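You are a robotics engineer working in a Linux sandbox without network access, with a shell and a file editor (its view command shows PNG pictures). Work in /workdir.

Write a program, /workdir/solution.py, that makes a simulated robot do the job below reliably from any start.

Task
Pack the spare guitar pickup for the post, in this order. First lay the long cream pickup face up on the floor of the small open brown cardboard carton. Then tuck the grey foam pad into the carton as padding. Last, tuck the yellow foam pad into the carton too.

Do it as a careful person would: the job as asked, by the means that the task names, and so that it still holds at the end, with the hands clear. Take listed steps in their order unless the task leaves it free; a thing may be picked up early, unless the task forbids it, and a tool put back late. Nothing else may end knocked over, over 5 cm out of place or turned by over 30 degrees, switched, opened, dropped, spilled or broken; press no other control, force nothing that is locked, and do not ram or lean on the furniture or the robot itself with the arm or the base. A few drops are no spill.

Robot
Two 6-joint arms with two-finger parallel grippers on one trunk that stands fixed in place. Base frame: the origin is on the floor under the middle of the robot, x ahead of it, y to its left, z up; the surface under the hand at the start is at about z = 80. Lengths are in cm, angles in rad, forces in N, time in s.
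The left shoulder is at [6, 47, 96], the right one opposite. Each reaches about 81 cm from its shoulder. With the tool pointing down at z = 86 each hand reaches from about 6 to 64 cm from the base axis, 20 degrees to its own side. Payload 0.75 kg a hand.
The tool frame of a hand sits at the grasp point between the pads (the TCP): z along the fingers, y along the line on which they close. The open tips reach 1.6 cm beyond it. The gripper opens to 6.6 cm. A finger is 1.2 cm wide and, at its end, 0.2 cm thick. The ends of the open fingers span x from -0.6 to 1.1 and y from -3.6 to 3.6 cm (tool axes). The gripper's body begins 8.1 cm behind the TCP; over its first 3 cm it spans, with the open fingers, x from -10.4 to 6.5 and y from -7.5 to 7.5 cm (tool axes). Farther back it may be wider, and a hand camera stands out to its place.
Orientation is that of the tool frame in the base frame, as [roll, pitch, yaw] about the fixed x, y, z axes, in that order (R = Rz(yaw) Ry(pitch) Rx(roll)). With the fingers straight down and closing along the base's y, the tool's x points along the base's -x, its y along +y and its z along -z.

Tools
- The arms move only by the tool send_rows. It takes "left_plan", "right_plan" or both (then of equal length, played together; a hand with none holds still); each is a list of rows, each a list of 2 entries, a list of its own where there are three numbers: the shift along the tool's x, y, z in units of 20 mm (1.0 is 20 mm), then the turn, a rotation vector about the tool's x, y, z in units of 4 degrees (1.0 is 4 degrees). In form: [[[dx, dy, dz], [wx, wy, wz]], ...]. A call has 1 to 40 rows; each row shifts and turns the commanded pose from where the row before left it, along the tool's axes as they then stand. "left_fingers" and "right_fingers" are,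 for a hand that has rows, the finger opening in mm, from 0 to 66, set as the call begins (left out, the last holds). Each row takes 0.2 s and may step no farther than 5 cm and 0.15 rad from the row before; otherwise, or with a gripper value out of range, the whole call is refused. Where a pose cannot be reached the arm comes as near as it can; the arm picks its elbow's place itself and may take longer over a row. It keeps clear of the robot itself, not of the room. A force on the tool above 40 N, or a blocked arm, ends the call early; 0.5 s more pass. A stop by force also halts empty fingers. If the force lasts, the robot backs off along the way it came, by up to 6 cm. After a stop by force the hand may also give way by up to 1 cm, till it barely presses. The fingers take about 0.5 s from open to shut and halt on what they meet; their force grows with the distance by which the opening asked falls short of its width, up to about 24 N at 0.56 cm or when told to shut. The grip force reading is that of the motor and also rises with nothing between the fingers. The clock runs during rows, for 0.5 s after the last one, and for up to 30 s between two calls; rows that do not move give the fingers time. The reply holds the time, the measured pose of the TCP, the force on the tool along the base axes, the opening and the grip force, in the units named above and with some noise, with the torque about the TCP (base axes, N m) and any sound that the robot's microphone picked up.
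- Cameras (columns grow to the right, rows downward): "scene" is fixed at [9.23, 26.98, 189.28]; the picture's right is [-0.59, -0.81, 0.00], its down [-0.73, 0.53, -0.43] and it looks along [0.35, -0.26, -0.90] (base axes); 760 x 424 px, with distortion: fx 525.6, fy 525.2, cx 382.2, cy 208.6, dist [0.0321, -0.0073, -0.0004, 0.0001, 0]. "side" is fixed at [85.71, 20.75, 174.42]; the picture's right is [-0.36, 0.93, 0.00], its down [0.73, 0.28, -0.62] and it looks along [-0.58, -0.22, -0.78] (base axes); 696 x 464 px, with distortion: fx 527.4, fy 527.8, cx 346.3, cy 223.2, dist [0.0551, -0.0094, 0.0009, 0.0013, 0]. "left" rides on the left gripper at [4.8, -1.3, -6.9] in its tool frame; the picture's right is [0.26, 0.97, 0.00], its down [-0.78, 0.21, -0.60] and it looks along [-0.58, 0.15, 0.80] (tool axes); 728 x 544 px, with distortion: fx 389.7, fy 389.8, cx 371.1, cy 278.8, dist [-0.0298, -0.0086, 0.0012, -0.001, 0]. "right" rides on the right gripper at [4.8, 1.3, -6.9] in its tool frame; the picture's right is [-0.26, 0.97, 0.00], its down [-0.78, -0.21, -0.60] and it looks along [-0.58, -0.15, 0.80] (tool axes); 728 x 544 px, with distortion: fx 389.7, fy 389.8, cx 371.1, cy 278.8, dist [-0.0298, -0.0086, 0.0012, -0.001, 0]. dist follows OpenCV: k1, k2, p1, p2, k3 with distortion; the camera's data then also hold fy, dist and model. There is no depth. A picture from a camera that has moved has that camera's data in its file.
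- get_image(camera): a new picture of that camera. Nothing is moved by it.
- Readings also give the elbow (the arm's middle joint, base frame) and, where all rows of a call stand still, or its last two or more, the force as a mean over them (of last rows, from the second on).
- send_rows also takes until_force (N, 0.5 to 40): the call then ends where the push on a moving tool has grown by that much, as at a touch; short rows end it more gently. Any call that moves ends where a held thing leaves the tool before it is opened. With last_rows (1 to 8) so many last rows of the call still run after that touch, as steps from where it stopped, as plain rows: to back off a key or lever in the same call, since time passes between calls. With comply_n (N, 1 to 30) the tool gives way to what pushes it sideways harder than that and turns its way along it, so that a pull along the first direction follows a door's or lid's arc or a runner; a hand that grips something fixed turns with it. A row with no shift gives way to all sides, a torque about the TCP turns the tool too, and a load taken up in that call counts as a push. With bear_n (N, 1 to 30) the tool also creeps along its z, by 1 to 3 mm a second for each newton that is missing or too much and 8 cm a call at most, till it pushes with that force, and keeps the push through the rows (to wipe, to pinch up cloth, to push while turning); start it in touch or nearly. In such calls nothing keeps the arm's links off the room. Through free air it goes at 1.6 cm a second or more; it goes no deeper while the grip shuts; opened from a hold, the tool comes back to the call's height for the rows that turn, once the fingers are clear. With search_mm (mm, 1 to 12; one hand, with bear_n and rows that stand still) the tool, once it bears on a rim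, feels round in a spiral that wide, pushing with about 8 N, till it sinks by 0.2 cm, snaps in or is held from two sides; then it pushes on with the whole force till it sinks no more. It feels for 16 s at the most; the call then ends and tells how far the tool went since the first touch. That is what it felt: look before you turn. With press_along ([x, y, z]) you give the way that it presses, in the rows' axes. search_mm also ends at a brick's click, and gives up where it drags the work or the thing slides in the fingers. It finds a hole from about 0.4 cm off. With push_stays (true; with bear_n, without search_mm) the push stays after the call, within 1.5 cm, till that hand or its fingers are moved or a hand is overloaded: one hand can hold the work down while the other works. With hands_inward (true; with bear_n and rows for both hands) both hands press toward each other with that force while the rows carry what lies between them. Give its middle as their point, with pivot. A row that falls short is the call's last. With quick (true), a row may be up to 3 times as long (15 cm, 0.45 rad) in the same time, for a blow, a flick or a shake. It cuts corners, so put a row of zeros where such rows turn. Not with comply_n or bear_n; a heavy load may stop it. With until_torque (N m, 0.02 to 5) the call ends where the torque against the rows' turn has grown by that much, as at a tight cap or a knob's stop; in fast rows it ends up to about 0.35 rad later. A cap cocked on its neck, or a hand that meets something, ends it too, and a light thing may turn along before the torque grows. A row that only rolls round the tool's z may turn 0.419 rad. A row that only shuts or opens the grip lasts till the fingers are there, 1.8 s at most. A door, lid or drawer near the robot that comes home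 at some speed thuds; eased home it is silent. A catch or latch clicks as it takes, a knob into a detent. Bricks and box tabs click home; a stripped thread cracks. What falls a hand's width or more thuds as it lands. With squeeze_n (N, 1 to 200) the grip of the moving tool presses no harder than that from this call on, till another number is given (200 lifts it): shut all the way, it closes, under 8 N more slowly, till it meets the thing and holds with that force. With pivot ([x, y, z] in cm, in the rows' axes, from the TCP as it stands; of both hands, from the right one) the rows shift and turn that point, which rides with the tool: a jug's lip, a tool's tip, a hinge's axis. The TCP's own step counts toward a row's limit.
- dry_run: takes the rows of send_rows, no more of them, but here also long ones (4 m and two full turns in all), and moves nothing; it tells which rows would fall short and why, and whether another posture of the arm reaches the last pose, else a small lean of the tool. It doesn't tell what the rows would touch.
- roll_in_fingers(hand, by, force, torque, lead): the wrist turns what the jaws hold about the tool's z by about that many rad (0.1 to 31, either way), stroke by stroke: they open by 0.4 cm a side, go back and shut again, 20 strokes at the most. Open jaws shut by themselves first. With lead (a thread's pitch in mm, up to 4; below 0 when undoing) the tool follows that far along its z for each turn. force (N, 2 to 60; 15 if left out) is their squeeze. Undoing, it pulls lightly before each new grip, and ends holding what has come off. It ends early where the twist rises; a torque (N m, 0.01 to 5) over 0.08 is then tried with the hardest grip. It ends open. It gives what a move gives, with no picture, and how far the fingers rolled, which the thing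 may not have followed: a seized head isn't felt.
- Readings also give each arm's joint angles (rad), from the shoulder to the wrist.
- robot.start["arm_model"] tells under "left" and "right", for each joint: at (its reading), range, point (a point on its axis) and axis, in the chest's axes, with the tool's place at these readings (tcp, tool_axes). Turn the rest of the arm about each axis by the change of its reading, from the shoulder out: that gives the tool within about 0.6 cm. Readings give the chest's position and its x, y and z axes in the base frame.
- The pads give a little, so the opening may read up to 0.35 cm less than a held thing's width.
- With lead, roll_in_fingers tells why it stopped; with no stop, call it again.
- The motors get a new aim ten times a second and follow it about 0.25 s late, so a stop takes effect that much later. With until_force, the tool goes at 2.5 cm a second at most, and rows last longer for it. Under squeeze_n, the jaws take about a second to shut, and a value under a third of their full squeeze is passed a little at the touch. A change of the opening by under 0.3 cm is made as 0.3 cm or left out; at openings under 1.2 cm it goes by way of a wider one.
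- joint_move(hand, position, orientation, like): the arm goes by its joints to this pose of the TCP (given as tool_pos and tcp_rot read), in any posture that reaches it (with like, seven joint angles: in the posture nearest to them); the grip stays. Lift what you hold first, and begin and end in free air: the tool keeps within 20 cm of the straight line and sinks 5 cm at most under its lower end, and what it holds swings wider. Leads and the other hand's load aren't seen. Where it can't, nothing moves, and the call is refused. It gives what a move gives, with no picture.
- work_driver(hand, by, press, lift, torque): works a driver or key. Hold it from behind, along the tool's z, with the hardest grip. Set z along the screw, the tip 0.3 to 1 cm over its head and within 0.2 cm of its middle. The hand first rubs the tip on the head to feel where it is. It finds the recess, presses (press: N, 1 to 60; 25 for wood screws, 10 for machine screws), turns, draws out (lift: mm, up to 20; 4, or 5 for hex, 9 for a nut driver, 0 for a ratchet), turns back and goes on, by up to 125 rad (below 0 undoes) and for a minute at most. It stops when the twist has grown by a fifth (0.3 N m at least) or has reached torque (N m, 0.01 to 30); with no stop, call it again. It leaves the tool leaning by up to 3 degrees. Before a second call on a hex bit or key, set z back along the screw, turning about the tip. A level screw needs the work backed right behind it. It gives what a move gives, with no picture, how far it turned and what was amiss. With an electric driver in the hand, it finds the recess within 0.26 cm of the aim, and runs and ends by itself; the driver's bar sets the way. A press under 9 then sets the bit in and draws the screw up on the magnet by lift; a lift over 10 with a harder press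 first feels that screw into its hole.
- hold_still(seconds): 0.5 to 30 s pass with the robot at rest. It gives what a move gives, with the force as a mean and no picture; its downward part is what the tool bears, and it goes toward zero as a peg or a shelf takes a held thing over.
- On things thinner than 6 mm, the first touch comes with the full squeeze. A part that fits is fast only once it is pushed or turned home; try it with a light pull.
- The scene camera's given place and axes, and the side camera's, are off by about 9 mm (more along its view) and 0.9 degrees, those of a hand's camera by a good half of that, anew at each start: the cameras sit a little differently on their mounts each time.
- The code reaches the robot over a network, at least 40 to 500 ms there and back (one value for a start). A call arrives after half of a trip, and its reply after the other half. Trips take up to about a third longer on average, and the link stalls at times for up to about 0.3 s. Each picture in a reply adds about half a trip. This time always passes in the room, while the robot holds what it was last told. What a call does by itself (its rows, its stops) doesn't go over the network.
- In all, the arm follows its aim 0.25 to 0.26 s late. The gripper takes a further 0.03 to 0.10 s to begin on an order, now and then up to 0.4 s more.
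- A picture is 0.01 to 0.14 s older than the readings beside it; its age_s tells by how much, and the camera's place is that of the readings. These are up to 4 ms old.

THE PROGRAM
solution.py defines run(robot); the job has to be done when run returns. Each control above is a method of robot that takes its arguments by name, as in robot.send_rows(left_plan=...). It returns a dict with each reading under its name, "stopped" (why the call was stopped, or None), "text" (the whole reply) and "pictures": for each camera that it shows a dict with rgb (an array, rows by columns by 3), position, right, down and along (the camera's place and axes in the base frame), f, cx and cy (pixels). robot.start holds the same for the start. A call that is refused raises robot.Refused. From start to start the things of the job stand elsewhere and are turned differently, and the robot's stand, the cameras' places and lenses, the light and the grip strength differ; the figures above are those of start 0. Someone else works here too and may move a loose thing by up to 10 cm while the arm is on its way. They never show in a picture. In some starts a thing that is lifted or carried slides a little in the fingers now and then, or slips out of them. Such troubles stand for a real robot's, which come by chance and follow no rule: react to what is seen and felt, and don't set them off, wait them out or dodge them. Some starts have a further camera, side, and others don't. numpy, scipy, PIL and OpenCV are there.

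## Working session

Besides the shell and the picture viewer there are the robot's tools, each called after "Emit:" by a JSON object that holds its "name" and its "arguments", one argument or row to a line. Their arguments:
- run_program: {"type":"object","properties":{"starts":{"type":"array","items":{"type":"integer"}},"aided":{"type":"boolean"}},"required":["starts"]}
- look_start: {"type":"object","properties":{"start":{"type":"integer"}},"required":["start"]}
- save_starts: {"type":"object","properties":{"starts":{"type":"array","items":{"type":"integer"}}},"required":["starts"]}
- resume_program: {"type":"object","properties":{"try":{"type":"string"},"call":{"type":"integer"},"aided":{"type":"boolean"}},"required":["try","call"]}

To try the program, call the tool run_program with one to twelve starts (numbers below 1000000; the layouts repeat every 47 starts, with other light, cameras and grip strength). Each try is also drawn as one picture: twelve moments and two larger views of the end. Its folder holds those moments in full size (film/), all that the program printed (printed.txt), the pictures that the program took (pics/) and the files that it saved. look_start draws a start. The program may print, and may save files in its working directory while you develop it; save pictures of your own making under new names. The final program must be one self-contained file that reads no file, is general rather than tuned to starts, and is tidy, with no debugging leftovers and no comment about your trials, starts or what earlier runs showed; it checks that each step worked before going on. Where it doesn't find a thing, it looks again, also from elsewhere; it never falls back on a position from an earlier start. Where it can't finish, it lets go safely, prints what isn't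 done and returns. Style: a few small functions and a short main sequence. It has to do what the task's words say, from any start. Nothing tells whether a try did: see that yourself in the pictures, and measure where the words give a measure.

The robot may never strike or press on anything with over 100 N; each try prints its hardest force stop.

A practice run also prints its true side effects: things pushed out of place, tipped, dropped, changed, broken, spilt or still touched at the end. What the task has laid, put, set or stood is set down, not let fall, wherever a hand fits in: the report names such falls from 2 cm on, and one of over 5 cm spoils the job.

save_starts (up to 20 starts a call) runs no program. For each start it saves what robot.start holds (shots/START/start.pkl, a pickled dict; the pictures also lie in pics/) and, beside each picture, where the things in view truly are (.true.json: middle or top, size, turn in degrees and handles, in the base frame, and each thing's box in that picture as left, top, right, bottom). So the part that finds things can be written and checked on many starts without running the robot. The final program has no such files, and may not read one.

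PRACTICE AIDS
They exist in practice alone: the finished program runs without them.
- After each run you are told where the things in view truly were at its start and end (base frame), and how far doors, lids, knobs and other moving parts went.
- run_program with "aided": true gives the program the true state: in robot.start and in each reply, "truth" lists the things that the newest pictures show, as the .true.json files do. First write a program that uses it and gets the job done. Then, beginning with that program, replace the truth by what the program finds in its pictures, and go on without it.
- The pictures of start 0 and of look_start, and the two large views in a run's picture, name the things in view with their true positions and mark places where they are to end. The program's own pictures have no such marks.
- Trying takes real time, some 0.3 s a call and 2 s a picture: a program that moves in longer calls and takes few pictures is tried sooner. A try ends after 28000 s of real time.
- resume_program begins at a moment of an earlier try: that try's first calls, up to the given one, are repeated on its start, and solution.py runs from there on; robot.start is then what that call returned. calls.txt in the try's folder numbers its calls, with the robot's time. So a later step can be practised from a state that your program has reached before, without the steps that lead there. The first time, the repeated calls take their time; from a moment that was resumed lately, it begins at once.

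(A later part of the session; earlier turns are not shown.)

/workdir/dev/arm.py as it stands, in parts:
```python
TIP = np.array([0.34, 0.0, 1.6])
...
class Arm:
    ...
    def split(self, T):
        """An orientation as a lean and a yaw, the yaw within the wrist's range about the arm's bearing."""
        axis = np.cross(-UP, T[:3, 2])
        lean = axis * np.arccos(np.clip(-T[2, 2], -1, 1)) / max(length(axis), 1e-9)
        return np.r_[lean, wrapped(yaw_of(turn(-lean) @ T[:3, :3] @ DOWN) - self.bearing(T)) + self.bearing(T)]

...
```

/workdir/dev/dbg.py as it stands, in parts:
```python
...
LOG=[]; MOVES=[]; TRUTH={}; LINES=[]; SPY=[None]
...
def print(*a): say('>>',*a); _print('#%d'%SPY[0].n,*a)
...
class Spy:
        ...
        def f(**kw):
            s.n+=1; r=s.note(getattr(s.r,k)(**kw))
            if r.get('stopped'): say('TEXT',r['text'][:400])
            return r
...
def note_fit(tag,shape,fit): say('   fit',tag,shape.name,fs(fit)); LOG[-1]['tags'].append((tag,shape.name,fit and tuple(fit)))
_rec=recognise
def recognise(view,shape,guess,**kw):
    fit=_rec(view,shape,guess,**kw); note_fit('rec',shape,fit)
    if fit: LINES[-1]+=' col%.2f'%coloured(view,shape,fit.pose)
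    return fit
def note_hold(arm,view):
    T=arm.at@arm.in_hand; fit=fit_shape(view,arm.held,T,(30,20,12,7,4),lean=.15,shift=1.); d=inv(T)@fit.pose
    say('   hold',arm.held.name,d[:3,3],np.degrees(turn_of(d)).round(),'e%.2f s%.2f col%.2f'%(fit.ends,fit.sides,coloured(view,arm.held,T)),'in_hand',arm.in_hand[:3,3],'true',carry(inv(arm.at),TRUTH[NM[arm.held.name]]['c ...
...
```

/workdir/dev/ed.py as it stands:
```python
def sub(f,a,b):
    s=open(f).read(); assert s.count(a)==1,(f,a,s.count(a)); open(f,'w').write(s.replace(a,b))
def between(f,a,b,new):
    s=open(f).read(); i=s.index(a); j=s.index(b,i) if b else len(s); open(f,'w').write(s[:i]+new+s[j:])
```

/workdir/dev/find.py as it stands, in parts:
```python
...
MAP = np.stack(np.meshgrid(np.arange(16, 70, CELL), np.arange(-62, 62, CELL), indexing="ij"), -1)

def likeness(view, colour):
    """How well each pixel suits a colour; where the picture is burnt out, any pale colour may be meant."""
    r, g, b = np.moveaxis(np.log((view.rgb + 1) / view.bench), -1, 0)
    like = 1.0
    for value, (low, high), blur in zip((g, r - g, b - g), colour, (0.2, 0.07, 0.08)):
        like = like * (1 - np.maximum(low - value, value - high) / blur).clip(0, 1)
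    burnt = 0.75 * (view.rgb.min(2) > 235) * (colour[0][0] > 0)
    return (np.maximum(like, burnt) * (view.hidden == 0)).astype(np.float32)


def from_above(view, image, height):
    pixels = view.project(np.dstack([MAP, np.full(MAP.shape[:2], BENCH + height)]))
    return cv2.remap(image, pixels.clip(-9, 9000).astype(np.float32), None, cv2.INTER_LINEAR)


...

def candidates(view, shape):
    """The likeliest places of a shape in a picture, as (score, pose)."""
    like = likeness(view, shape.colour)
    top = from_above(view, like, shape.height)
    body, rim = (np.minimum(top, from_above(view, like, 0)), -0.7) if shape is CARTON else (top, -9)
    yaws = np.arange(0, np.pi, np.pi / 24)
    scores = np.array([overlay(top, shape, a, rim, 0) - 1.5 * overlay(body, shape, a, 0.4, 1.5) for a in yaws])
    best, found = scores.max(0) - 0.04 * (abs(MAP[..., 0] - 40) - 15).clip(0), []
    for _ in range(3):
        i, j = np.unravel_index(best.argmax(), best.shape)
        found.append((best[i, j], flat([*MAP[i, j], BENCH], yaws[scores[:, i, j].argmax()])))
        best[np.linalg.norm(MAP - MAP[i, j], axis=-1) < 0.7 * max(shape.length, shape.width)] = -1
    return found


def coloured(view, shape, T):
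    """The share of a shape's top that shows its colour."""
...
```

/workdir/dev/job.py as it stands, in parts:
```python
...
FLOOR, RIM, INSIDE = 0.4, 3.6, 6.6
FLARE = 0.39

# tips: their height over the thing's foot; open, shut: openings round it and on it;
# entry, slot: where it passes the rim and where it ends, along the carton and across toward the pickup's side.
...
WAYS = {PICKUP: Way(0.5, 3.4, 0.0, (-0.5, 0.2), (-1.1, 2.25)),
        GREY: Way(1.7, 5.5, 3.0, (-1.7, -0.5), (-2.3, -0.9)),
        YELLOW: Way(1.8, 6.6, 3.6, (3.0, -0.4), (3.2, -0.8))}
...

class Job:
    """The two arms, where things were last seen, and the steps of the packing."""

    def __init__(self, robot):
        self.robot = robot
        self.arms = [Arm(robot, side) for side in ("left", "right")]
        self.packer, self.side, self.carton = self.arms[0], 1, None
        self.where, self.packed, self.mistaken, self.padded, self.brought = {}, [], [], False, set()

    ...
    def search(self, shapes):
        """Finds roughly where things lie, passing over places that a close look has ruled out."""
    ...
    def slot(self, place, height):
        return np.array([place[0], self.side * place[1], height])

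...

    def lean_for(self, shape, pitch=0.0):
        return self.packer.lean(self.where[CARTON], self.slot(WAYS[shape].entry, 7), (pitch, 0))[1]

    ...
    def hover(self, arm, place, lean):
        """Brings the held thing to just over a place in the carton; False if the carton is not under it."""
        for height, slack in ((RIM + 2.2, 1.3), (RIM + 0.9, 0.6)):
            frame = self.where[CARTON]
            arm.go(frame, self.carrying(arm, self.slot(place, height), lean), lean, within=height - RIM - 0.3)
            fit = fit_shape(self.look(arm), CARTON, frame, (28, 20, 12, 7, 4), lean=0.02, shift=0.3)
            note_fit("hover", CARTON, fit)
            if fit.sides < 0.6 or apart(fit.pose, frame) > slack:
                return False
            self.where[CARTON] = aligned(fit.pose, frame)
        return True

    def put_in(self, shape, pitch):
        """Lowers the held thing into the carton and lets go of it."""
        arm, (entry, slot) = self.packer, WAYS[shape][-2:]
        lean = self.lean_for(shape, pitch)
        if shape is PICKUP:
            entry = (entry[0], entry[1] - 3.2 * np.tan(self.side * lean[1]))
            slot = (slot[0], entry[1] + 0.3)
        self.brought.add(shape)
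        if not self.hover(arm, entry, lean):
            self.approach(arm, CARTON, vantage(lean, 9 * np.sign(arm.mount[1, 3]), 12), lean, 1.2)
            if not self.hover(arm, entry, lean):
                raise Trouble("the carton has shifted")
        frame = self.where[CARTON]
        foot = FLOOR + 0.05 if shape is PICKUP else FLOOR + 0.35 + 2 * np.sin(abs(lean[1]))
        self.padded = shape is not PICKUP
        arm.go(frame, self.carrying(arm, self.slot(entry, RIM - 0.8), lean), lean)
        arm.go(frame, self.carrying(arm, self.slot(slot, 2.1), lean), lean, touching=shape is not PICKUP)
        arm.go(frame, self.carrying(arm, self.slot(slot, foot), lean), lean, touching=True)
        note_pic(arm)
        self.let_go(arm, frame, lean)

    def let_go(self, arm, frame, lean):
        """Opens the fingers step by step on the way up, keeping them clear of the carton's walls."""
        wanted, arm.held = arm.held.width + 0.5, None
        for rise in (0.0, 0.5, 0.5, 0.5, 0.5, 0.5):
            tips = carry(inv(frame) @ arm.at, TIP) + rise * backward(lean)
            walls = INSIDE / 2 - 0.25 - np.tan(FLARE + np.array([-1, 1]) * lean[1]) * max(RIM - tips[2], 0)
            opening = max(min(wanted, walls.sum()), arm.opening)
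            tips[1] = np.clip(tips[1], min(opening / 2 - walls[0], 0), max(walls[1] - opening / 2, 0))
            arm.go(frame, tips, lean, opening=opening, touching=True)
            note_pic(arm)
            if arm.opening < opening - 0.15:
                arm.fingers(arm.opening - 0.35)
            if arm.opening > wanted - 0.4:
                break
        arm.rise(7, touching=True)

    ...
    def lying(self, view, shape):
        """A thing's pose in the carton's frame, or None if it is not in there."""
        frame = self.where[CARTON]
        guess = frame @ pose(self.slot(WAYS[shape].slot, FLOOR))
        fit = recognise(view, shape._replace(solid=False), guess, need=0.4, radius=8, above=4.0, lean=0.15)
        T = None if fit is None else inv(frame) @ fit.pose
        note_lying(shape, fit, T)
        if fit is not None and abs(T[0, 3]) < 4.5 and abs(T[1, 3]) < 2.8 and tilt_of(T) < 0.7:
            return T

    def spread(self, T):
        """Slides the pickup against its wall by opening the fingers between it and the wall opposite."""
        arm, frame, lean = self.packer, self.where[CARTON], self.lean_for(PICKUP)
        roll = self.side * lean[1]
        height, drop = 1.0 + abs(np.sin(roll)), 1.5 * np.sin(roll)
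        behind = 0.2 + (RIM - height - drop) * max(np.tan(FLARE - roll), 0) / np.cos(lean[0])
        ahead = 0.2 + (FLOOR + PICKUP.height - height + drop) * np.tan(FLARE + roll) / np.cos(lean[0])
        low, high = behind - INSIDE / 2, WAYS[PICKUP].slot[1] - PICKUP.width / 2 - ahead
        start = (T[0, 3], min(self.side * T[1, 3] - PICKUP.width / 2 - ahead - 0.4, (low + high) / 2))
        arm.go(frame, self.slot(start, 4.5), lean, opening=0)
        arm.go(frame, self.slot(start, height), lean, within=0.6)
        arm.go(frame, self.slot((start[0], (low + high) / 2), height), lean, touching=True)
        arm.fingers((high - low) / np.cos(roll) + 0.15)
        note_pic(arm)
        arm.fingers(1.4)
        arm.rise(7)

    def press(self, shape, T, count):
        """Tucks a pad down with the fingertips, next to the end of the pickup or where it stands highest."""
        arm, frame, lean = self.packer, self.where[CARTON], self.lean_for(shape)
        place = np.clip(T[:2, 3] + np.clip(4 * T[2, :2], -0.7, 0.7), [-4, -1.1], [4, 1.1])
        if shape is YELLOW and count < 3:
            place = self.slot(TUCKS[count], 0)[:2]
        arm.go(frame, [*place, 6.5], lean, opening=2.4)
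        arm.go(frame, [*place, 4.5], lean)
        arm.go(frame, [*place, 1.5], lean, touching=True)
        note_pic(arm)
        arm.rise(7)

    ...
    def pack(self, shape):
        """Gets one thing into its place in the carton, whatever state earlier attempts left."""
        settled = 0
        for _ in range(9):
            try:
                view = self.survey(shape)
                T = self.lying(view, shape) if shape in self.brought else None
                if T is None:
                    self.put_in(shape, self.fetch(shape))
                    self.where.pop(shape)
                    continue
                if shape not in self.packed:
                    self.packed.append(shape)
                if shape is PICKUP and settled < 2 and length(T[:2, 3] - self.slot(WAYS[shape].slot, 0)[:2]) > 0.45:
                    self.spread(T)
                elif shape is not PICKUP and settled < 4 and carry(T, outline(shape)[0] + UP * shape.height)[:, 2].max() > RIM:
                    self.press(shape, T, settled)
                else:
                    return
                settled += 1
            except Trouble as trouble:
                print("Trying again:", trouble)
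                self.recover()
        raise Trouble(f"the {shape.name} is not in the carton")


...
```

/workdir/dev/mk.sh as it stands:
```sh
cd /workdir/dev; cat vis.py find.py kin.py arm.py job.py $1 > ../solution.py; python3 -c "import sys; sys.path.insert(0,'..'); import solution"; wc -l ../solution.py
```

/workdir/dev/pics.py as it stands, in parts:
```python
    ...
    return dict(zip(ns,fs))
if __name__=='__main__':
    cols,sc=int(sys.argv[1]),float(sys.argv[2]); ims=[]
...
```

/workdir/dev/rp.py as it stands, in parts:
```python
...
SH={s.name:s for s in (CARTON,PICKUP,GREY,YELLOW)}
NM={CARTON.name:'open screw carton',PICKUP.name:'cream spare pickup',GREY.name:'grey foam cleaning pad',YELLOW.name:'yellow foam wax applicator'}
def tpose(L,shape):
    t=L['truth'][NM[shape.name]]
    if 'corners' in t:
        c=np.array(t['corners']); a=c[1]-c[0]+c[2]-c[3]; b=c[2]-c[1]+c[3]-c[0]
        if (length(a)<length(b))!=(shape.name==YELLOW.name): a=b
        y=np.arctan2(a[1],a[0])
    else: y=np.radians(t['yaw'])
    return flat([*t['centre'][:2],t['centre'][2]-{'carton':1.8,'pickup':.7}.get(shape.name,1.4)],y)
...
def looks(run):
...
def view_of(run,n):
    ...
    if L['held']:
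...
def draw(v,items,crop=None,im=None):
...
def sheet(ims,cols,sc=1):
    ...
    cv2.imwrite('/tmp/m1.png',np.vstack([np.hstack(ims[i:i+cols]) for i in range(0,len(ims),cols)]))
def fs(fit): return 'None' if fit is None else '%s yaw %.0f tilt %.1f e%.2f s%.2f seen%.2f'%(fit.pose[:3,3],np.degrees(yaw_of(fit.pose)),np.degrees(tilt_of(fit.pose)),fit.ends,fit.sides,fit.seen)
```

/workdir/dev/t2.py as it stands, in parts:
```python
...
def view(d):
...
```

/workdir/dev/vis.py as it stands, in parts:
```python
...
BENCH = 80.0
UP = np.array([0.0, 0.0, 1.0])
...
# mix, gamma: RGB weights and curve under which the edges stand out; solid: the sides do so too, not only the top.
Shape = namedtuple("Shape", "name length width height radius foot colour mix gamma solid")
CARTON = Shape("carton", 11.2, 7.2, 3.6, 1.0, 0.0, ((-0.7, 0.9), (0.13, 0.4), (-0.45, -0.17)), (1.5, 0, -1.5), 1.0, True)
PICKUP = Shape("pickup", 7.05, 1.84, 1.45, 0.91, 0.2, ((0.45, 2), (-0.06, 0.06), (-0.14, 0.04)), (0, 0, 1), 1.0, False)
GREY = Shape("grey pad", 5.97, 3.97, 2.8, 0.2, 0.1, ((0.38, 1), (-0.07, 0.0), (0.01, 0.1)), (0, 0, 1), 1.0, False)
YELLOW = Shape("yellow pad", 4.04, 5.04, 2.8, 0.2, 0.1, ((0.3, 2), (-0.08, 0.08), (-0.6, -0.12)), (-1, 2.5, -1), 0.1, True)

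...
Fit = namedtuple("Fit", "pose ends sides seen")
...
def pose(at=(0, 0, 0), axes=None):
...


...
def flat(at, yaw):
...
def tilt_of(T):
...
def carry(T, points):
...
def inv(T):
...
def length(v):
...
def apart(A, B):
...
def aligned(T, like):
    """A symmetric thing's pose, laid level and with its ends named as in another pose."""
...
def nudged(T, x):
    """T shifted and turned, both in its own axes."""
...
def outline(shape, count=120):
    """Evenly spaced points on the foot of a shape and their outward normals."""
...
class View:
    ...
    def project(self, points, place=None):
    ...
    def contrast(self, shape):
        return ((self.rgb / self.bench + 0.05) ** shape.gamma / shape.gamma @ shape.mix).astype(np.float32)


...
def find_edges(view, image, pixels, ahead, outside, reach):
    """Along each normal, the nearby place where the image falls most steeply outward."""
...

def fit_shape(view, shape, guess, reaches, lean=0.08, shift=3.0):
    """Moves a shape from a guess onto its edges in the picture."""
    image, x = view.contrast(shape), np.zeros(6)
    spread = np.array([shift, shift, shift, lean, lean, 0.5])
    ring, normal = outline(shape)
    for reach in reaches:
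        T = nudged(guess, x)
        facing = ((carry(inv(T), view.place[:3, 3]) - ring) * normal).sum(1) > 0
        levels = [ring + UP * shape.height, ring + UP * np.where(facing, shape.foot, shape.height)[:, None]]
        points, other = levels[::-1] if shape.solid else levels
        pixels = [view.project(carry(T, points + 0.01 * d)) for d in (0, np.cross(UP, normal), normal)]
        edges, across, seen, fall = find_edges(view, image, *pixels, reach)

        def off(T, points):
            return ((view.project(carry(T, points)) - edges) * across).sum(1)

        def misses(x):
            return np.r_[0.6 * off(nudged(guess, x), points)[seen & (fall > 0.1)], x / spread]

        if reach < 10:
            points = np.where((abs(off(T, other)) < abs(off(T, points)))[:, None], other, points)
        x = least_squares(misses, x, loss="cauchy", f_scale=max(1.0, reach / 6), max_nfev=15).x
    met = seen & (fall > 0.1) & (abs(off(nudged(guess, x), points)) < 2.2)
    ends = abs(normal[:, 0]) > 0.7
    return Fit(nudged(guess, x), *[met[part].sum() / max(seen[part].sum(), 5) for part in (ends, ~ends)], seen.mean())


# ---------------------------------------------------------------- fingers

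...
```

View /tmp/m1.png

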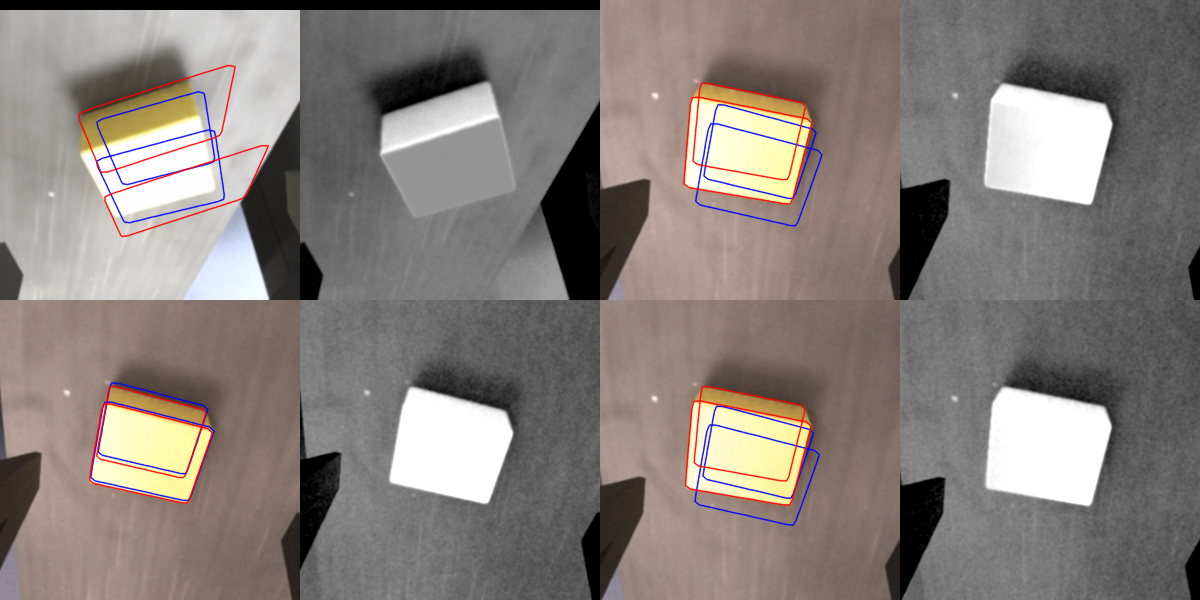

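```bash
cd /workdir/dev; cat > p2.py <<'E'
from ed import *
sub('vis.py','''        return ((self.rgb / self.bench + 0.05) ** shape.gamma / shape.gamma @ shape.mix).astype(np.float32)
''','''        burnt = ((self.rgb.min(2, keepdims=True) - 235) / 15).clip(0, 1)
        light = self.rgb * (1 + 0.7 * burnt) / self.bench + 0.05
        return (light ** shape.gamma / shape.gamma @ shape.mix).astype(np.float32)
''')
between('vis.py','def fit_shape','# ---------------------------------------------------------------- fingers','''def fit_shape(view, shape, guess, reaches, lean=0.06, lift=0.6, shift=3.0):
    """Moves a shape from a guess onto its edges in the picture; lean, lift and shift are how far off the guess may be."""
    image, x = view.contrast(shape), np.zeros(6)
    spread = np.array([shift, shift, lift, lean, lean, 0.5])
    ring, normal = outline(shape)
    for reach in reaches:
        T = nudged(guess, x)
        facing = ((carry(inv(T), view.place[:3, 3]) - ring) * normal).sum(1) > 0
        levels = [ring + UP * shape.height, ring + UP * np.where(facing, shape.foot, shape.height)[:, None]]
        points, other = levels[::-1] if shape.solid else levels
        pixels = [view.project(carry(T, points + 0.01 * d)) for d in (0, np.cross(UP, normal), normal)]
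        edges, across, seen, fall = find_edges(view, image, *pixels, reach)

        def off(T, points):
            return ((view.project(carry(T, points)) - edges) * across).sum(1)

        def misses(x):
            miss = off(nudged(guess, x), points)[seen & (fall > 0.1)] / max(1.7, reach / 3.5)
            return np.r_[np.sign(miss) * np.sqrt(np.log1p(miss ** 2)) * min(1, 7 / reach), x / spread]

        if reach < 10:
            points = np.where((abs(off(T, other)) < abs(off(T, points)))[:, None], other, points)
        x = least_squares(misses, x, max_nfev=15).x
    met = seen & (fall > 0.1) & (abs(off(nudged(guess, x), points)) < 2.2)
    ends = abs(normal[:, 0]) > 0.7
    return Fit(nudged(guess, x), *[met[part].sum() / max(seen[part].sum(), 5) for part in (ends, ~ends)], seen.mean())


''')
between('find.py','def likeness','def from_above','''def likeness(view, colour):
    """How well each pixel suits a colour; a channel that is burnt out may stand for any brighter value."""
    burnt = np.moveaxis(view.rgb > 240, -1, 0) * (colour[0][0] > -0.3)
    least = r, g, b = np.moveaxis(np.log((view.rgb + 1) / view.bench), -1, 0)
    R, G, B = least + burnt
    like = 1 - 0.25 * burnt.all(0)
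    for (low, high), under, over, blur in zip(colour, (G, R - g, B - g), (g, r - G, b - G), (0.2, 0.07, 0.08)):
        like = like * (1 - np.maximum(low - under, over - high) / blur).clip(0, 1)
    return (like * (view.hidden == 0)).astype(np.float32)


''')
between('find.py','def recognise',None,'''def recognise(view, shape, guess, need=0.65, tint=0.3, radius=20, **options):
    """A shape's best fit near a guess or, failing that, elsewhere in the picture; None if there is none."""
    def guesses():
        yield guess, (12, 7, 4)
        yield guess, (40, 28, 20, 12, 7, 4)
        for score, T in candidates(view, shape, guess[2, 3] - BENCH):
            if score > 0.3 and apart(T, guess) < radius:
                yield aligned(T, guess), (28, 20, 12, 7, 4)

    best = None
    for T, reaches in guesses():
        fit = fit_shape(view, shape, T, reaches, **options)
        if min(fit.ends, fit.sides) > need and coloured(view, shape, fit.pose) >= tint:
            best, need = fit, min(fit.ends, fit.sides)
            if need > 0.85:
                break
    return best
''')
sub('find.py','''def candidates(view, shape):''','''def candidates(view, shape, foot=0.0):''')
sub('find.py','''from_above(view, like, shape.height)''','''from_above(view, like, foot + shape.height)''')
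sub('find.py','''flat([*MAP[i, j], BENCH],''','''flat([*MAP[i, j], BENCH + foot],''')
sub('job.py','radius=8, above=4.0, lean=0.15)','radius=8, lean=0.1, lift=0.8)')
sub('job.py','lean=0.02, shift=0.3)','lean=0.02, lift=0.3, shift=0.4)')
sub('dbg.py',"fit=_rec(view,shape,guess,**kw); note_fit('rec',shape,fit)","fit=_rec(view,shape,guess,**kw); note_fit('rec',shape,fit); LOG[-1].setdefault('calls',[]).append((shape.name,shape.solid,guess,kw,view.place,fit and tuple(fit)))")
sub('dbg.py',"lean=.15,shift=1.)","lean=.15,lift=1.,shift=1.)")
E
python3 p2.py; cat > t9.py <<'E'
from rp import *
from multiprocessing import Pool
def one(a):
    run,n=a; v,L=view_of(run,n); out=[]; tags=L['tags']; C=None
    for i,(tag,name,old) in enumerate(tags):
        sh=SH[name]; z=carry(L['at'],TIP)[2]-80
        if tag=='lying': continue
        lying=i+1<len(tags) and tags[i+1][0]=='lying'
        if lying:
            if C is None: continue
            Ct=aligned(tpose(L,CARTON),C); T=inv(Ct)@aligned(tpose(L,sh),Ct) if NM[name] in L['truth'] else np.eye(4)*99
            if length(T[:2,3])>6: continue
            s=WAYS[sh].slot; g=C@pose([s[0],s[1]*L['jside'],.4]); f=recognise(v,sh._replace(solid=False),g,need=.4,radius=8,lean=.1,lift=.8)
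            o=tags[i+1][2]; e=lambda X: None if X is None else (X[:3,3]-T[:3,3],round(np.degrees(tilt_of(X))))
            out.append(('L',run,n,name,'z%.1f'%T[2,3],'old',e(o),'new',e(f and inv(C)@f.pose),f and 'e%.2f s%.2f'%(f.ends,f.sides))); continue
        g=L['where'][name]
        if tag=='hover': f=fit_shape(v,sh,g,(28,20,12,7,4),lean=.02,lift=.3,shift=.4)
        else: f=recognise(v,sh,g,**(dict(need=.55) if sh is CARTON else dict(need=.4,tint=0,radius=0,lean=.015) if z<3 else dict(lean=.015,tint=0) if z<8 else {}))
        if sh is CARTON and f: C=aligned(f.pose,g)
        if (old is None)!=(f is None) or f and (length(f.pose[:3,3]-old[0][:3,3])>.25 or min(f.ends,f.sides)<min(old[1:3])-.15): out.append((tag,run,n,name,'z%.0f'%z,'true',tpose(L,sh)[:3,3],'old',fs(old and Fit(*old)),'new',fs(f)))
    return out
if __name__=='__main__':
    A=[(os.path.basename(r),n) for p in sys.argv[1:] for r in sorted(glob.glob(f'/workdir/runs/{p}_*')) for n,l in looks(os.path.basename(r)).items() if l['tags']]
    R=[o for r in Pool(os.cpu_count()).map(one,A) for o in r]; print(len(A),os.cpu_count())
    for o in sorted(R,key=lambda o:(o[0],o[3])): print(*[str(x).replace('array','').replace('start','') for x in o])
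E
export OMP_NUM_THREADS=1 OPENBLAS_NUM_THREADS=1; time python3 t9.py 010
```

```text
198 2
L 010_0 81 grey pad z0.4 old (([ 0.05,  0.02, -0.19]), 1) new (([ 0.05,  0.02, -0.19]), 1) e1.00 s1.00
L 010_11 78 grey pad z0.4 old (([ 0.15,  0.07, -0.27]), 4) new (([ 0.13,  0.06, -0.25]), 4) e1.00 s1.00
L 010_16 83 grey pad z0.4 old (([-0.2 ,  0.19,  0.07]), 1) new (([ 0.25, -0.16, -0.45]), 0) e1.00 s1.00
L 010_2 70 grey pad z0.4 old (([-0.05, -0.01, -0.11]), 2) new (([-0.05, -0.01, -0.11]), 2) e1.00 s1.00
L 010_4 70 grey pad z0.4 old (([-0.09, -0.1 , -0.09]), 1) new (([-0.08, -0.09, -0.09]), 1) e1.00 s1.00
L 010_6 88 grey pad z0.4 old (([-0.03, -0.02, -0.1 ]), 1) new (([-0.03, -0.01, -0.1 ]), 1) e1.00 s1.00
L 010_0 45 pickup z0.4 old (([-0.77,  0.64,  1.66]), 25) new (([ 0.23,  0.07, -0.56]), 6) e1.00 s1.00
L 010_0 54 pickup z0.4 old (([ 0.05, -0.01, -0.04]), 1) new (([ 0.05, -0.01, -0.04]), 1) e1.00 s1.00
L 010_11 40 pickup z0.4 old (([-0.86,  0.63,  1.93]), 30) new (([ 0.1 ,  0.03, -0.42]), 3) e1.00 s1.00
L 010_11 49 pickup z0.4 old (([-0.07,  0.04,  0.09]), 0) new (([ 0.05,  0.09, -0.28]), 2) e1.00 s1.00
L 010_16 38 pickup z0.4 old (([-0.14, -0.02,  0.09]), 4) new (([ 0.16, -0.06, -0.15]), 1) e0.91 s0.98
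L 010_16 47 pickup z0.4 old (([ 0.59, -0.15, -0.68]), 6) new (([ 1.96, -0.35, -2.04]), 19) e0.86 s0.99
L 010_16 56 pickup z0.4 old (([-0.8 ,  0.48,  0.7 ]), 19) new (([ 1.2 , -0.22, -1.27]), 13) e0.91 s0.99
L 010_2 34 pickup z0.4 old (([-0.03, -0.02,  0.09]), 0) new (([ 0.14, -0.02, -0.34]), 3) e1.00 s1.00
L 010_2 43 pickup z0.4 old (([ 0.05, -0.  , -0.09]), 2) new (([ 0.1 ,  0.  , -0.28]), 4) e1.00 s1.00
L 010_4 34 pickup z0.4 old (([ 0.02,  0.  , -0.03]), 1) new (([ 0.14,  0.04, -0.29]), 4) e1.00 s1.00
L 010_4 43 pickup z0.4 old (([ 0.05, -0.01, -0.01]), 1) new (([ 0.07, -0.01, -0.03]), 1) e1.00 s1.00
L 010_6 52 pickup z0.4 old (([-1.35,  0.94,  3.28]), 4) new (([0.03, 0.02, 0.04]), 1) e1.00 s1.00
L 010_6 61 pickup z0.4 old (([ 0.05,  0.01, -0.07]), 1) new (([ 0.12,  0.02, -0.24]), 3) e1.00 s1.00
L 010_0 108 yellow pad z1.5 old (([ 0.22, -0.43,  0.16]), 19) new (([ 0.23, -0.4 ,  0.13]), 18) e0.91 s0.94
L 010_0 115 yellow pad z0.5 old (([ 0.24,  0.03, -0.02]), 6) new (([ 0.24,  0.03, -0.02]), 6) e1.00 s1.00
L 010_11 114 yellow pad z1.5 old (([-0.05, -0.05, -0.03]), 11) new (([-0.03, -0.01, -0.06]), 10) e0.98 s1.00
L 010_11 121 yellow pad z0.5 old (([ 0.33,  0.09, -0.07]), 8) new (([0.24, 0.14, 0.02]), 8) e1.00 s1.00
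L 010_2 97 yellow pad z1.6 old (([-1.01, -1.19,  0.88]), 22) new (([-0.79,  0.3 ,  1.04]), 23) e0.91 s0.87
L 010_2 104 yellow pad z0.5 old (([ 0.39,  0.07, -0.1 ]), 11) new (([ 0.33,  0.09, -0.06]), 10) e0.94 s0.98
L 010_4 155 yellow pad z1.2 old (([-0.85, -0.7 ,  1.34]), 12) new (([-1.02, -0.05,  0.5 ]), 3) e0.56 s0.87
L 010_4 162 yellow pad z1.1 old (([-1.72, -1.12,  2.08]), 22) new (([-0.52, -0.07,  0.54]), 7) e0.62 s0.80
L 010_4 169 yellow pad z1.1 old (([-2.48, -1.27,  3.03]), 25) new (([-1.18, -0.89,  1.35]), 17) e0.86 s0.80
L 010_4 176 yellow pad z0.5 old (([-0.12, -0.19,  0.17]), 5) new (([ 0.04, -0.1 , -0.01]), 4) e0.98 s0.98
L 010_4 183 yellow pad z0.4 old (([ 0.01, -0.12, -0.09]), 3) new (([ 0.01, -0.11, -0.08]), 3) e1.00 s1.00
L 010_6 140 yellow pad z1.2 old (([-1.28,  0.66,  1.49]), 21) new (([-0.79, -0.17,  0.39]), 0) e0.53 s0.83
L 010_6 147 yellow pad z1.1 old (([-0.96,  0.77,  1.25]), 19) new (([-0.39,  0.38,  0.56]), 10) e0.68 s0.85
L 010_6 154 yellow pad z1.3 old (([ 0.28,  0.38, -0.08]), 17) new (([0.14, 0.38, 0.01]), 16) e0.76 s0.91
L 010_6 161 yellow pad z0.4 old (([-0.04,  0.05,  0.06]), 2) new (([-0.05,  0.04,  0.06]), 2) e1.00 s1.00
rec 010_0 11 pickup z11 true [ 28.8 -28.9  80. ] old [ 28.77 -28.34  80.16] yaw 136 tilt 0.8 e1.00 s1.00 seen1.00 new [ 28.61 -28.24  79.64] yaw 136 tilt 5.3 e1.00 s1.00 seen1.00
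rec 010_0 13 pickup z7 true [ 28.8 -28.9  80. ] old [ 28.73 -28.03  80.07] yaw -44 tilt 0.5 e1.00 s1.00 seen1.00 new [ 28.75 -28.08  79.81] yaw -44 tilt 1.2 e1.00 s1.00 seen1.00
rec 010_0 22 pickup z11 true [ 33.8 -21.   80. ] old [ 33.71 -19.86  80.09] yaw -33 tilt 4.5 e0.95 s1.00 seen1.00 new [ 33.92 -19.93  79.63] yaw -33 tilt 3.1 e1.00 s1.00 seen1.00
rec 010_11 11 pickup z11 true [ 34.3 -38.8  80. ] old [ 34.44 -38.72  80.39] yaw -66 tilt 3.5 e1.00 s1.00 seen1.00 new [ 34.5  -38.88  80.04] yaw -66 tilt 1.1 e1.00 s1.00 seen1.00
rec 010_11 13 pickup z11 true [ 34.3 -38.8  80. ] old [ 34.38 -38.77  80.08] yaw -66 tilt 1.6 e1.00 s1.00 seen1.00 new [ 34.47 -38.91  79.69] yaw -66 tilt 3.3 e1.00 s1.00 seen1.00
rec 010_11 15 pickup z7 true [ 34.3 -38.8  80. ] old [ 34.45 -38.64  80.14] yaw -67 tilt 0.6 e1.00 s1.00 seen1.00 new [ 34.46 -38.71  79.89] yaw -66 tilt 0.9 e1.00 s1.00 seen1.00
rec 010_16 15 pickup z9 true [ 40.3 -18.1  80. ] old [ 39.91 -17.83  80.14] yaw -14 tilt 1.1 e1.00 s1.00 seen1.00 new [ 40.3  -17.97  79.67] yaw -14 tilt 0.4 e1.00 s1.00 seen1.00
rec 010_16 17 pickup z7 true [ 40.3 -18.1  80. ] old [ 40.06 -17.88  80.06] yaw -14 tilt 0.8 e1.00 s0.99 seen1.00 new [ 40.31 -17.98  79.69] yaw -14 tilt 0.5 e1.00 s1.00 seen1.00
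rec 010_16 19 pickup z5 true [ 40.3 -18.1  80. ] old [ 39.95 -17.79  80.26] yaw -15 tilt 2.3 e1.00 s0.99 seen1.00 new [ 40.26 -17.96  79.87] yaw -14 tilt 0.2 e1.00 s1.00 seen1.00
rec 010_2 11 pickup z11 true [ 34.2 -20.9  80. ] old [ 34.32 -20.66  80.14] yaw 102 tilt 0.5 e1.00 s1.00 seen1.00 new [ 34.3  -20.5   79.79] yaw 102 tilt 2.4 e1.00 s1.00 seen1.00
rec 010_4 11 pickup z11 true [30.5 -1.5 80. ] old [30.39 -1.15 80.59] yaw -137 tilt 0.9 e1.00 s1.00 seen1.00 new [30.19 -1.41 79.91] yaw -138 tilt 3.6 e1.00 s1.00 seen1.00
rec 010_6 11 pickup z11 true [ 40.4 -10.   80. ] old [40.42 -9.93 80.08] yaw 94 tilt 0.5 e1.00 s1.00 seen1.00 new [40.41 -9.74 79.65] yaw 94 tilt 2.6 e1.00 s1.00 seen1.00
rec 010_16 87 yellow pad z10 true [ 34.4 -26.5  80. ] old None new [ 34.37 -26.17  79.79] yaw 122 tilt 1.3 e1.00 s1.00 seen1.00
rec 010_4 94 yellow pad z11 true [30.6 -2.7 80. ] old None new [30.36 -2.44 80.15] yaw -94 tilt 2.1 e1.00 s1.00 seen1.00
rec 010_4 123 yellow pad z11 true [30.5 -2.8 80. ] old None new [30.38 -2.56 80.14] yaw -94 tilt 1.9 e1.00 s1.00 seen1.00
real	0m9.902s
user	0m17.334s
sys	0m1.570s
```

```bash
cd /workdir/dev; python3 - <<'E'
from ed import *
sub('vis.py','(1 + 0.7 * burnt)','(1 + shape.glare * burnt)')
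sub('vis.py','colour mix gamma solid")','colour mix gamma solid glare", defaults=[0.0])')
sub('vis.py','(-1, 2.5, -1), 0.1, True)','(-1, 2.5, -1), 0.1, True, 0.7)')
E
export OMP_NUM_THREADS=1 OPENBLAS_NUM_THREADS=1; python3 t9.py 010 008 | grep -v "grey\|yellow"; cat > t8.py <<'E'
from rp import *
ims=[]
for run,n in [('010_start16',38),('010_start16',47),('010_start16',56),('010_start16',83),('010_start4',155),('010_start4',162),('010_start4',169),('010_start4',176),('010_start6',140),('010_start6',147),('010_start6',154),('010_start2',97)]:
    v,L=view_of(run,n); ims.append(draw(v,[],L['where']['carton']))
sheet(ims,4,1.1)
E
python3 t8.py
```

```text
314 2
L 010_0 45 pickup z0.4 old (([-0.77,  0.64,  1.66]), 25) new (([0.03, 0.03, 0.01]), 0) e1.00 s1.00
L 010_0 54 pickup z0.4 old (([ 0.05, -0.01, -0.04]), 1) new (([ 0.05, -0.01, -0.04]), 1) e1.00 s1.00
L 010_11 40 pickup z0.4 old (([-0.86,  0.63,  1.93]), 30) new (([-0.05,  0.04, -0.02]), 1) e1.00 s1.00
L 010_11 49 pickup z0.4 old (([-0.07,  0.04,  0.09]), 0) new (([-0.06,  0.05,  0.07]), 0) e1.00 s1.00
L 010_16 38 pickup z0.4 old (([-0.14, -0.02,  0.09]), 4) new (([-0.18,  0.01,  0.14]), 3) e1.00 s1.00
L 010_16 47 pickup z0.4 old (([ 0.59, -0.15, -0.68]), 6) new (([ 0.52, -0.12, -0.62]), 6) e1.00 s1.00
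L 010_16 56 pickup z0.4 old (([-0.8 ,  0.48,  0.7 ]), 19) new (([ 0.5 , -0.07, -0.46]), 7) e1.00 s0.99
L 010_2 34 pickup z0.4 old (([-0.03, -0.02,  0.09]), 0) new (([-0.02, -0.01,  0.07]), 0) e1.00 s1.00
L 010_2 43 pickup z0.4 old (([ 0.05, -0.  , -0.09]), 2) new (([ 0.03,  0.01, -0.05]), 1) e1.00 s1.00
L 010_4 34 pickup z0.4 old (([ 0.02,  0.  , -0.03]), 1) new (([ 0.01,  0.02, -0.02]), 1) e1.00 s1.00
L 010_4 43 pickup z0.4 old (([ 0.05, -0.01, -0.01]), 1) new (([ 0.05, -0.01,  0.  ]), 1) e1.00 s1.00
L 010_6 52 pickup z0.4 old (([-1.35,  0.94,  3.28]), 4) new (([0.03, 0.02, 0.04]), 1) e1.00 s1.00
L 010_6 61 pickup z0.4 old (([ 0.05,  0.01, -0.07]), 1) new (([ 0.04, -0.  , -0.03]), 1) e1.00 s1.00
L 008_11 41 pickup z0.4 old (([-0.79,  0.49,  1.55]), 28) new (([-0.01, -0.08, -0.05]), 1) e1.00 s1.00
L 008_11 50 pickup z0.4 old (([-0.1 , -0.01,  0.08]), 0) new (([-0.09, -0.01,  0.06]), 0) e1.00 s1.00
L 008_13 34 pickup z0.4 old (([-0.04, -0.02,  0.09]), 1) new (([-0.04, -0.03,  0.06]), 1) e1.00 s1.00
L 008_13 43 pickup z0.4 old (([ 0.  , -0.04, -0.  ]), 1) new (([-0.  , -0.03,  0.  ]), 1) e1.00 s1.00
L 008_16 58 pickup z0.4 old (([-0.11,  0.14,  0.18]), 3) new (([-0.09,  0.13,  0.18]), 2) e1.00 s1.00
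L 008_16 67 pickup z0.4 old (([ 0.06, -0.04, -0.01]), 2) new (([ 0.09, -0.05, -0.01]), 1) e1.00 s1.00
L 008_4 39 pickup z0.4 old (([ 0.02, -0.01, -0.04]), 2) new (([ 0.01, -0.01, -0.02]), 1) e1.00 s1.00
L 008_4 48 pickup z0.4 old (([-0.02,  0.02, -0.05]), 2) new (([-0.02,  0.02, -0.04]), 2) e1.00 s1.00
rec 008_16 13 carton z10 true [54.8 -1.7 80. ] old [54.83 -1.67 80.13] yaw 103 tilt 1.5 e1.00 s0.92 seen0.73 new [54.82 -1.43 80.04] yaw 102 tilt 2.7 e1.00 s0.89 seen0.76
rec 008_16 83 carton z8 true [54.6 -2.  80. ] old [54.02 -3.18 79.09] yaw -168 tilt 0.2 e0.92 s0.60 seen0.23 new None
rec 008_16 85 carton z7 true [54.6 -2.  80. ] old None new [54.97 -2.34 79.47] yaw -76 tilt 2.0 e1.00 s1.00 seen0.35
rec 010_16 19 pickup z5 true [ 40.3 -18.1  80. ] old [ 39.95 -17.79  80.26] yaw -15 tilt 2.3 e1.00 s0.99 seen1.00 new [ 40.16 -17.93  80.  ] yaw -14 tilt 0.6 e1.00 s1.00 seen1.00
rec 008_16 19 pickup z4 true [ 40.3 -18.1  80. ] old [ 39.91 -17.81  80.09] yaw -14 tilt 2.3 e1.00 s0.99 seen1.00 new [ 40.08 -17.9   79.93] yaw -14 tilt 1.0 e1.00 s0.99 seen1.00
rec 008_16 35 pickup z8 true [ 41.  -16.6  80. ] old [ 40.51 -16.36  80.35] yaw 12 tilt 2.9 e1.00 s0.99 seen1.00 new [ 40.79 -16.37  80.03] yaw 13 tilt 0.9 e1.00 s0.99 seen1.00
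rec 008_16 37 pickup z5 true [ 41.  -16.6  80. ] old [ 40.62 -16.4   80.29] yaw 12 tilt 2.5 e1.00 s0.98 seen1.00 new [ 40.81 -16.41  80.11] yaw 13 tilt 1.2 e1.00 s0.99 seen1.00
```

View /tmp/m1.png

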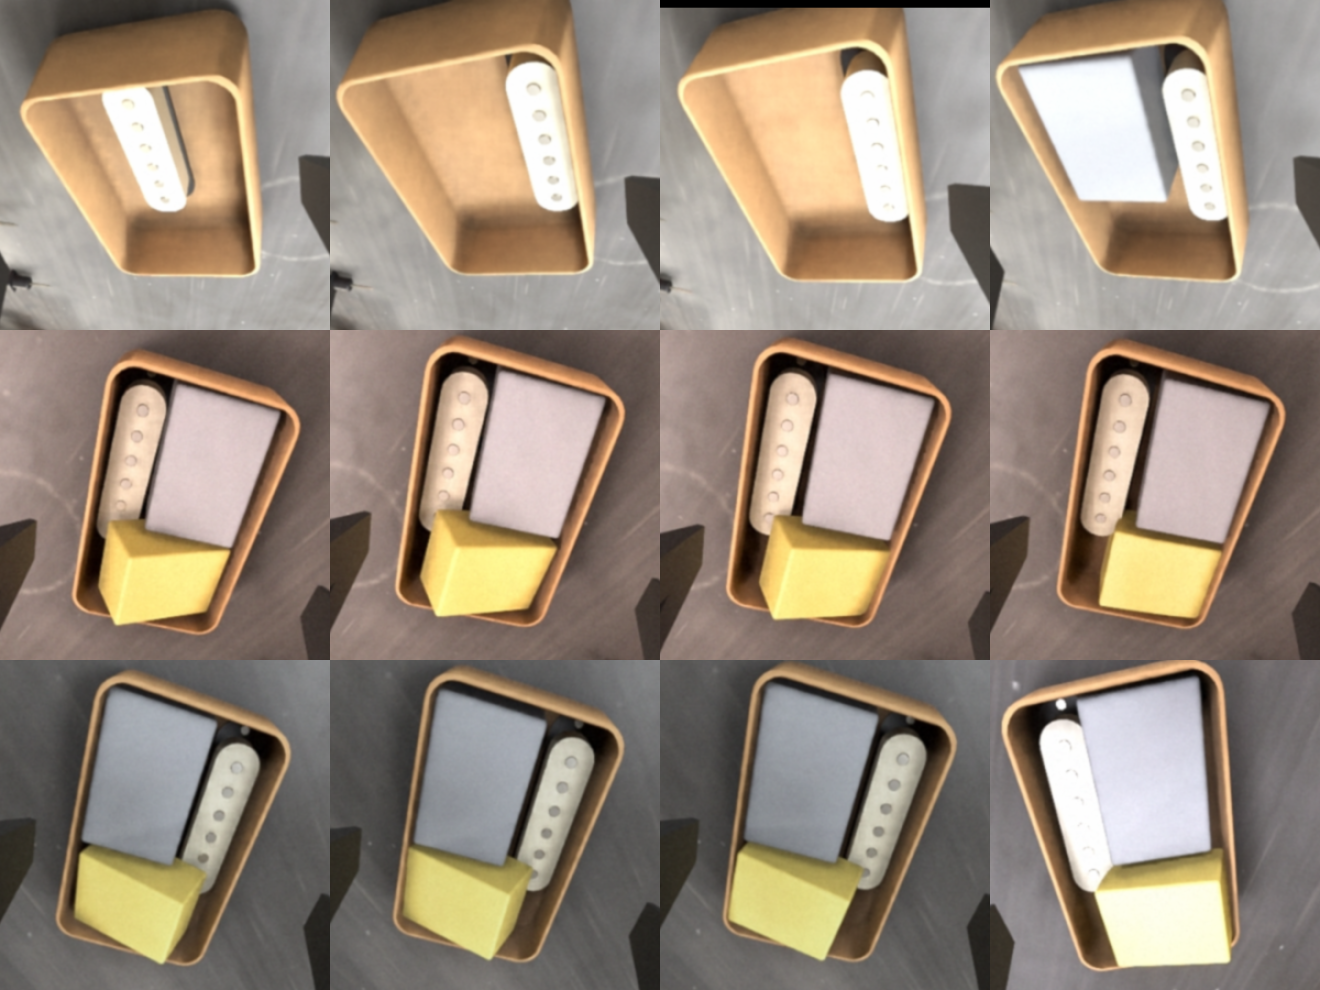

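```bash
cd /workdir/dev; cat > holds.py <<'E'
import sys,glob,re,numpy as np
for p in sys.argv[1:]:
  for d in sorted(glob.glob(f'/workdir/runs/{p}_*')):
    seqs=[]
    for l in open(d+'/log.txt'):
        if '== pick_up' in l: seqs.append([l.split('pick_up')[1].strip()+' '+l.split()[0],[]])
        m=re.search(r'hold .*? true \[(.*?)\] ?(\S*)',l)
        if m: seqs[-1][1].append(np.array([float(x) for x in m.group(1).split()]))
        if 'left the tool' in l and '>>' in l: seqs[-1][0]+=' SLIP'+l.split()[0]
    for n,s in seqs:
        if s and (np.abs(np.array(s)-s[0]).max()>.45 or 'SLIP' in n): print(d.split('/')[-1],n,*[np.round(x,1) for x in s])
E
python3 holds.py 008 010; sed -n '/^#10[3-9]/,/^#124/p' ../runs/010_start4/log.txt | grep -v "^[a-z]" | cut -c1-200
```

```text
008_start16 right pickup #15 SLIP#26 [ 0.  -0.1  1.6] [ 0.1 -0.2  1.8]
010_start0 right pickup #22 [-0.2 -0.7  1.4] [-0.2 -0.7  1.3] [1.  0.1 1.4] [1.  0.1 1.4]
010_start0 right grey pad #58 [ 1.4 -0.4  1.6] [ 1.4 -0.4  1.7] [0.8 0.  1.9] [0.8 0.1 1.9]
010_start0 right yellow pad #85 [ 0.3 -0.2  1.9] [ 0.4 -0.1  2.1] [0.8 0.  2. ] [0.9 0.  2. ]
010_start2 right pickup #11 [ 0.6 -0.1  1.5] [ 0.6 -0.   1.6] [ 0.2 -0.1  1.5] [ 0.1 -0.1  1.6]
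010_start4 left yellow pad #103 SLIP#112 [-0.1  0.1  2.2]
#103 t136    fit rec yellow pad [30.42 -2.4  80.07] yaw -94 tilt 1.4 e1.00 s1.00 seen1.00 col0.71
#103 t136 == pick_up left yellow pad 
#104 t138    l to [30.42 -2.4  87.07] err [ 0.07  0.08 -0.35] rot 0.7 tilt 0 F [-13.  24.  -2.] o 6.55 0.1
#105 t138    fit rec yellow pad [30.41 -2.35 80.11] yaw -94 tilt 0.8 e1.00 s1.00 seen1.00 col0.62
#106 t140    l to [30.41 -2.35 84.41] err [-0.01 -0.12 -0.05] rot 0.2 tilt 0 F [-2.  4.  4.] o 6.55 0.0
#107 t140    fit rec yellow pad [30.43 -2.36 80.11] yaw -93 tilt 0.5 e1.00 s1.00 seen1.00 col0.91
#108 t141    l to [30.43 -2.36 81.91] err [0.02 0.06 0.27] rot 0.1 tilt 0 F [ 2. -4.  6.] o 6.55 0.0
#109 t141    fit rec yellow pad [30.48 -2.37 80.15] yaw -93 tilt 0.3 e1.00 s1.00 seen1.00 col0.98
#111 t143    hold yellow pad [-0.01 -0.3   0.29] [-2. -1. -0.] e0.95 s0.24 col0.95 in_hand [0.27 0.   3.63] true [-0.12  0.09  2.16] 
#112 t145 TEXT clock: 145.4
#112 t145    l to [30.44 -2.23 87.3 ] err [ 0.08  0.16 -0.95] rot 0.7 tilt 0 F [  6. -12.   4.] o 3.61 2.3
#112 t145 >> Trying again: the left arm stopped: stopped in row 7 (left hand): the held thing left the tool; the commanded pose is now the measured one
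#112 t145 == recover
#113 t147    l to [30.52 -2.07 88.  ] err [ 0.08 -0.03  0.33] rot 0.5 tilt 1 F [ 13. -25.   0.] o 3.61 1.8
#113 t147 == set_down left  
#114 t148    l to [30.43 -2.29 87.64] err [-0.17 -0.18  0.28] rot 0.7 tilt 0 F [0. 0. 4.] o 3.61 1.7
#115 t150    l to [30.43 -2.29 82.94] err [-0.07 -0.02  0.02] rot 0.1 tilt 0 F [-1.  2.  5.] o 3.61 2.5
#116 t151    l to [30.43 -2.29 82.04] err [-0.01 -0.09  0.18] rot 0.1 tilt 0 F [ 0. -2.  5.] o 3.63 2.0
#118 t155    l to [30.41 -2.27 88.  ] err [ 0.08  0.04 -0.15] rot 0.6 tilt 0 F [ 0. -0. -8.] o 6.59 0.0
#119 t156    l to [30.49 -2.23 88.  ] err [ 0.01 -0.02 -0.05] rot 0.2 tilt 1 F [ 2. -6. -7.] o 6.59 0.1
#119 t156 == survey yellow pad
#120 t159    l to [46.08 17.64 91.2 ] err [-0.16 -0.17  0.32] rot 0.8 tilt 0 F [ 8. -7. -5.] o 6.59 0.0
#121 t159    fit rec carton [47.25 15.44 80.23] yaw -61 tilt 0.1 e1.00 s1.00 seen1.00 col0.81
#121 t159 == fetch yellow pad
#122 t161    l to [30.58  0.14 91.11] err [ 0.09  0.29 -0.01] rot 0.6 tilt 0 F [-12.  22.  -4.] o 6.59 0.1
#123 t161    fit rec yellow pad None
#123 t161 >> Trying again: the yellow pad is not where it was
#123 t161 == recover
#124 t163    l to [30.66  0.43 91.1 ] err [-0.01 -0.01 -0.02] rot 0.2 tilt 1 F [-11.  20.  -3.] o 6.59 0.2
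```

```bash
cd /workdir/dev; cat > p3.py <<'E'
from ed import *
between('job.py','# tips: their height','class Job:','''# tips: their height over the thing's foot; open, shut: openings round it and on it; roll: lean toward the pickup's side;
# entry, slot: where it passes the rim and where it ends, along the carton and across toward the pickup's side.
Way = namedtuple("Way", "tips open shut roll entry slot")
WAYS = {PICKUP: Way(0.5, 3.4, 0.0, 0.0, (-0.5, 0.2), (-1.1, 2.25)),
        GREY: Way(1.7, 5.5, 3.0, 0.0, (-1.7, -0.5), (-2.3, -0.9)),
        YELLOW: Way(1.8, 6.6, 3.6, 0.25, (3.0, -0.5), (3.2, -1.0))}
TUCKS = ((2.7, -0.5), (2.2, -0.2), (1.9, -0.4), (2.4, 0.1))


''')
sub('job.py','''pitch=0.0):
        return self.packer.lean(self.where[CARTON], self.slot(WAYS[shape].entry, 7), (pitch, 0))[1]''','''pitch=0.0, roll=0.0):
        return self.packer.lean(self.where[CARTON], self.slot(WAYS[shape].entry, 7), (pitch, self.side * roll))[1]''')
sub('job.py','''        arm, (entry, slot) = self.packer, WAYS[shape][-2:]
        lean = self.lean_for(shape, pitch)''','''        arm, (roll, entry, slot) = self.packer, WAYS[shape][-3:]
        lean = self.lean_for(shape, pitch, roll)''')
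sub('job.py','FLOOR + 0.35 + 2 * np.sin(abs(lean[1]))','FLOOR + 0.2 + 1.6 * np.sin(abs(lean[1]))')
sub('job.py','self.slot(entry, RIM - 0.8)','self.slot(entry, RIM - 0.9)')
sub('job.py','self.slot(slot, 2.1)','self.slot(slot, 2.25)')
sub('job.py','''            walls = INSIDE / 2 - 0.25 - np.tan(FLARE + np.array([-1, 1]) * lean[1]) * max(RIM - tips[2], 0)
''','''            rolls = np.array([-1, 1]) * lean[1]
            walls = INSIDE / 2 - 0.25 - np.tan(FLARE + rolls) * (RIM - tips[2] + wanted / 2 * np.sin(rolls)).clip(0)
''')
sub('job.py','start = (T[0, 3], min(','start = (T[0, 3] + 0.7 + np.tan(lean[0]), min(')
sub('job.py','if shape is YELLOW and count < 3:','if shape is YELLOW:')
sub('job.py','length(T[:2, 3] - self.slot(WAYS[shape].slot, 0)[:2]) > 0.45','self.side * T[1, 3] < WAYS[shape].slot[1] - 0.3')
E
python3 p3.py; sh mk.sh dbg.py
```

```text
948 ../solution.py
```

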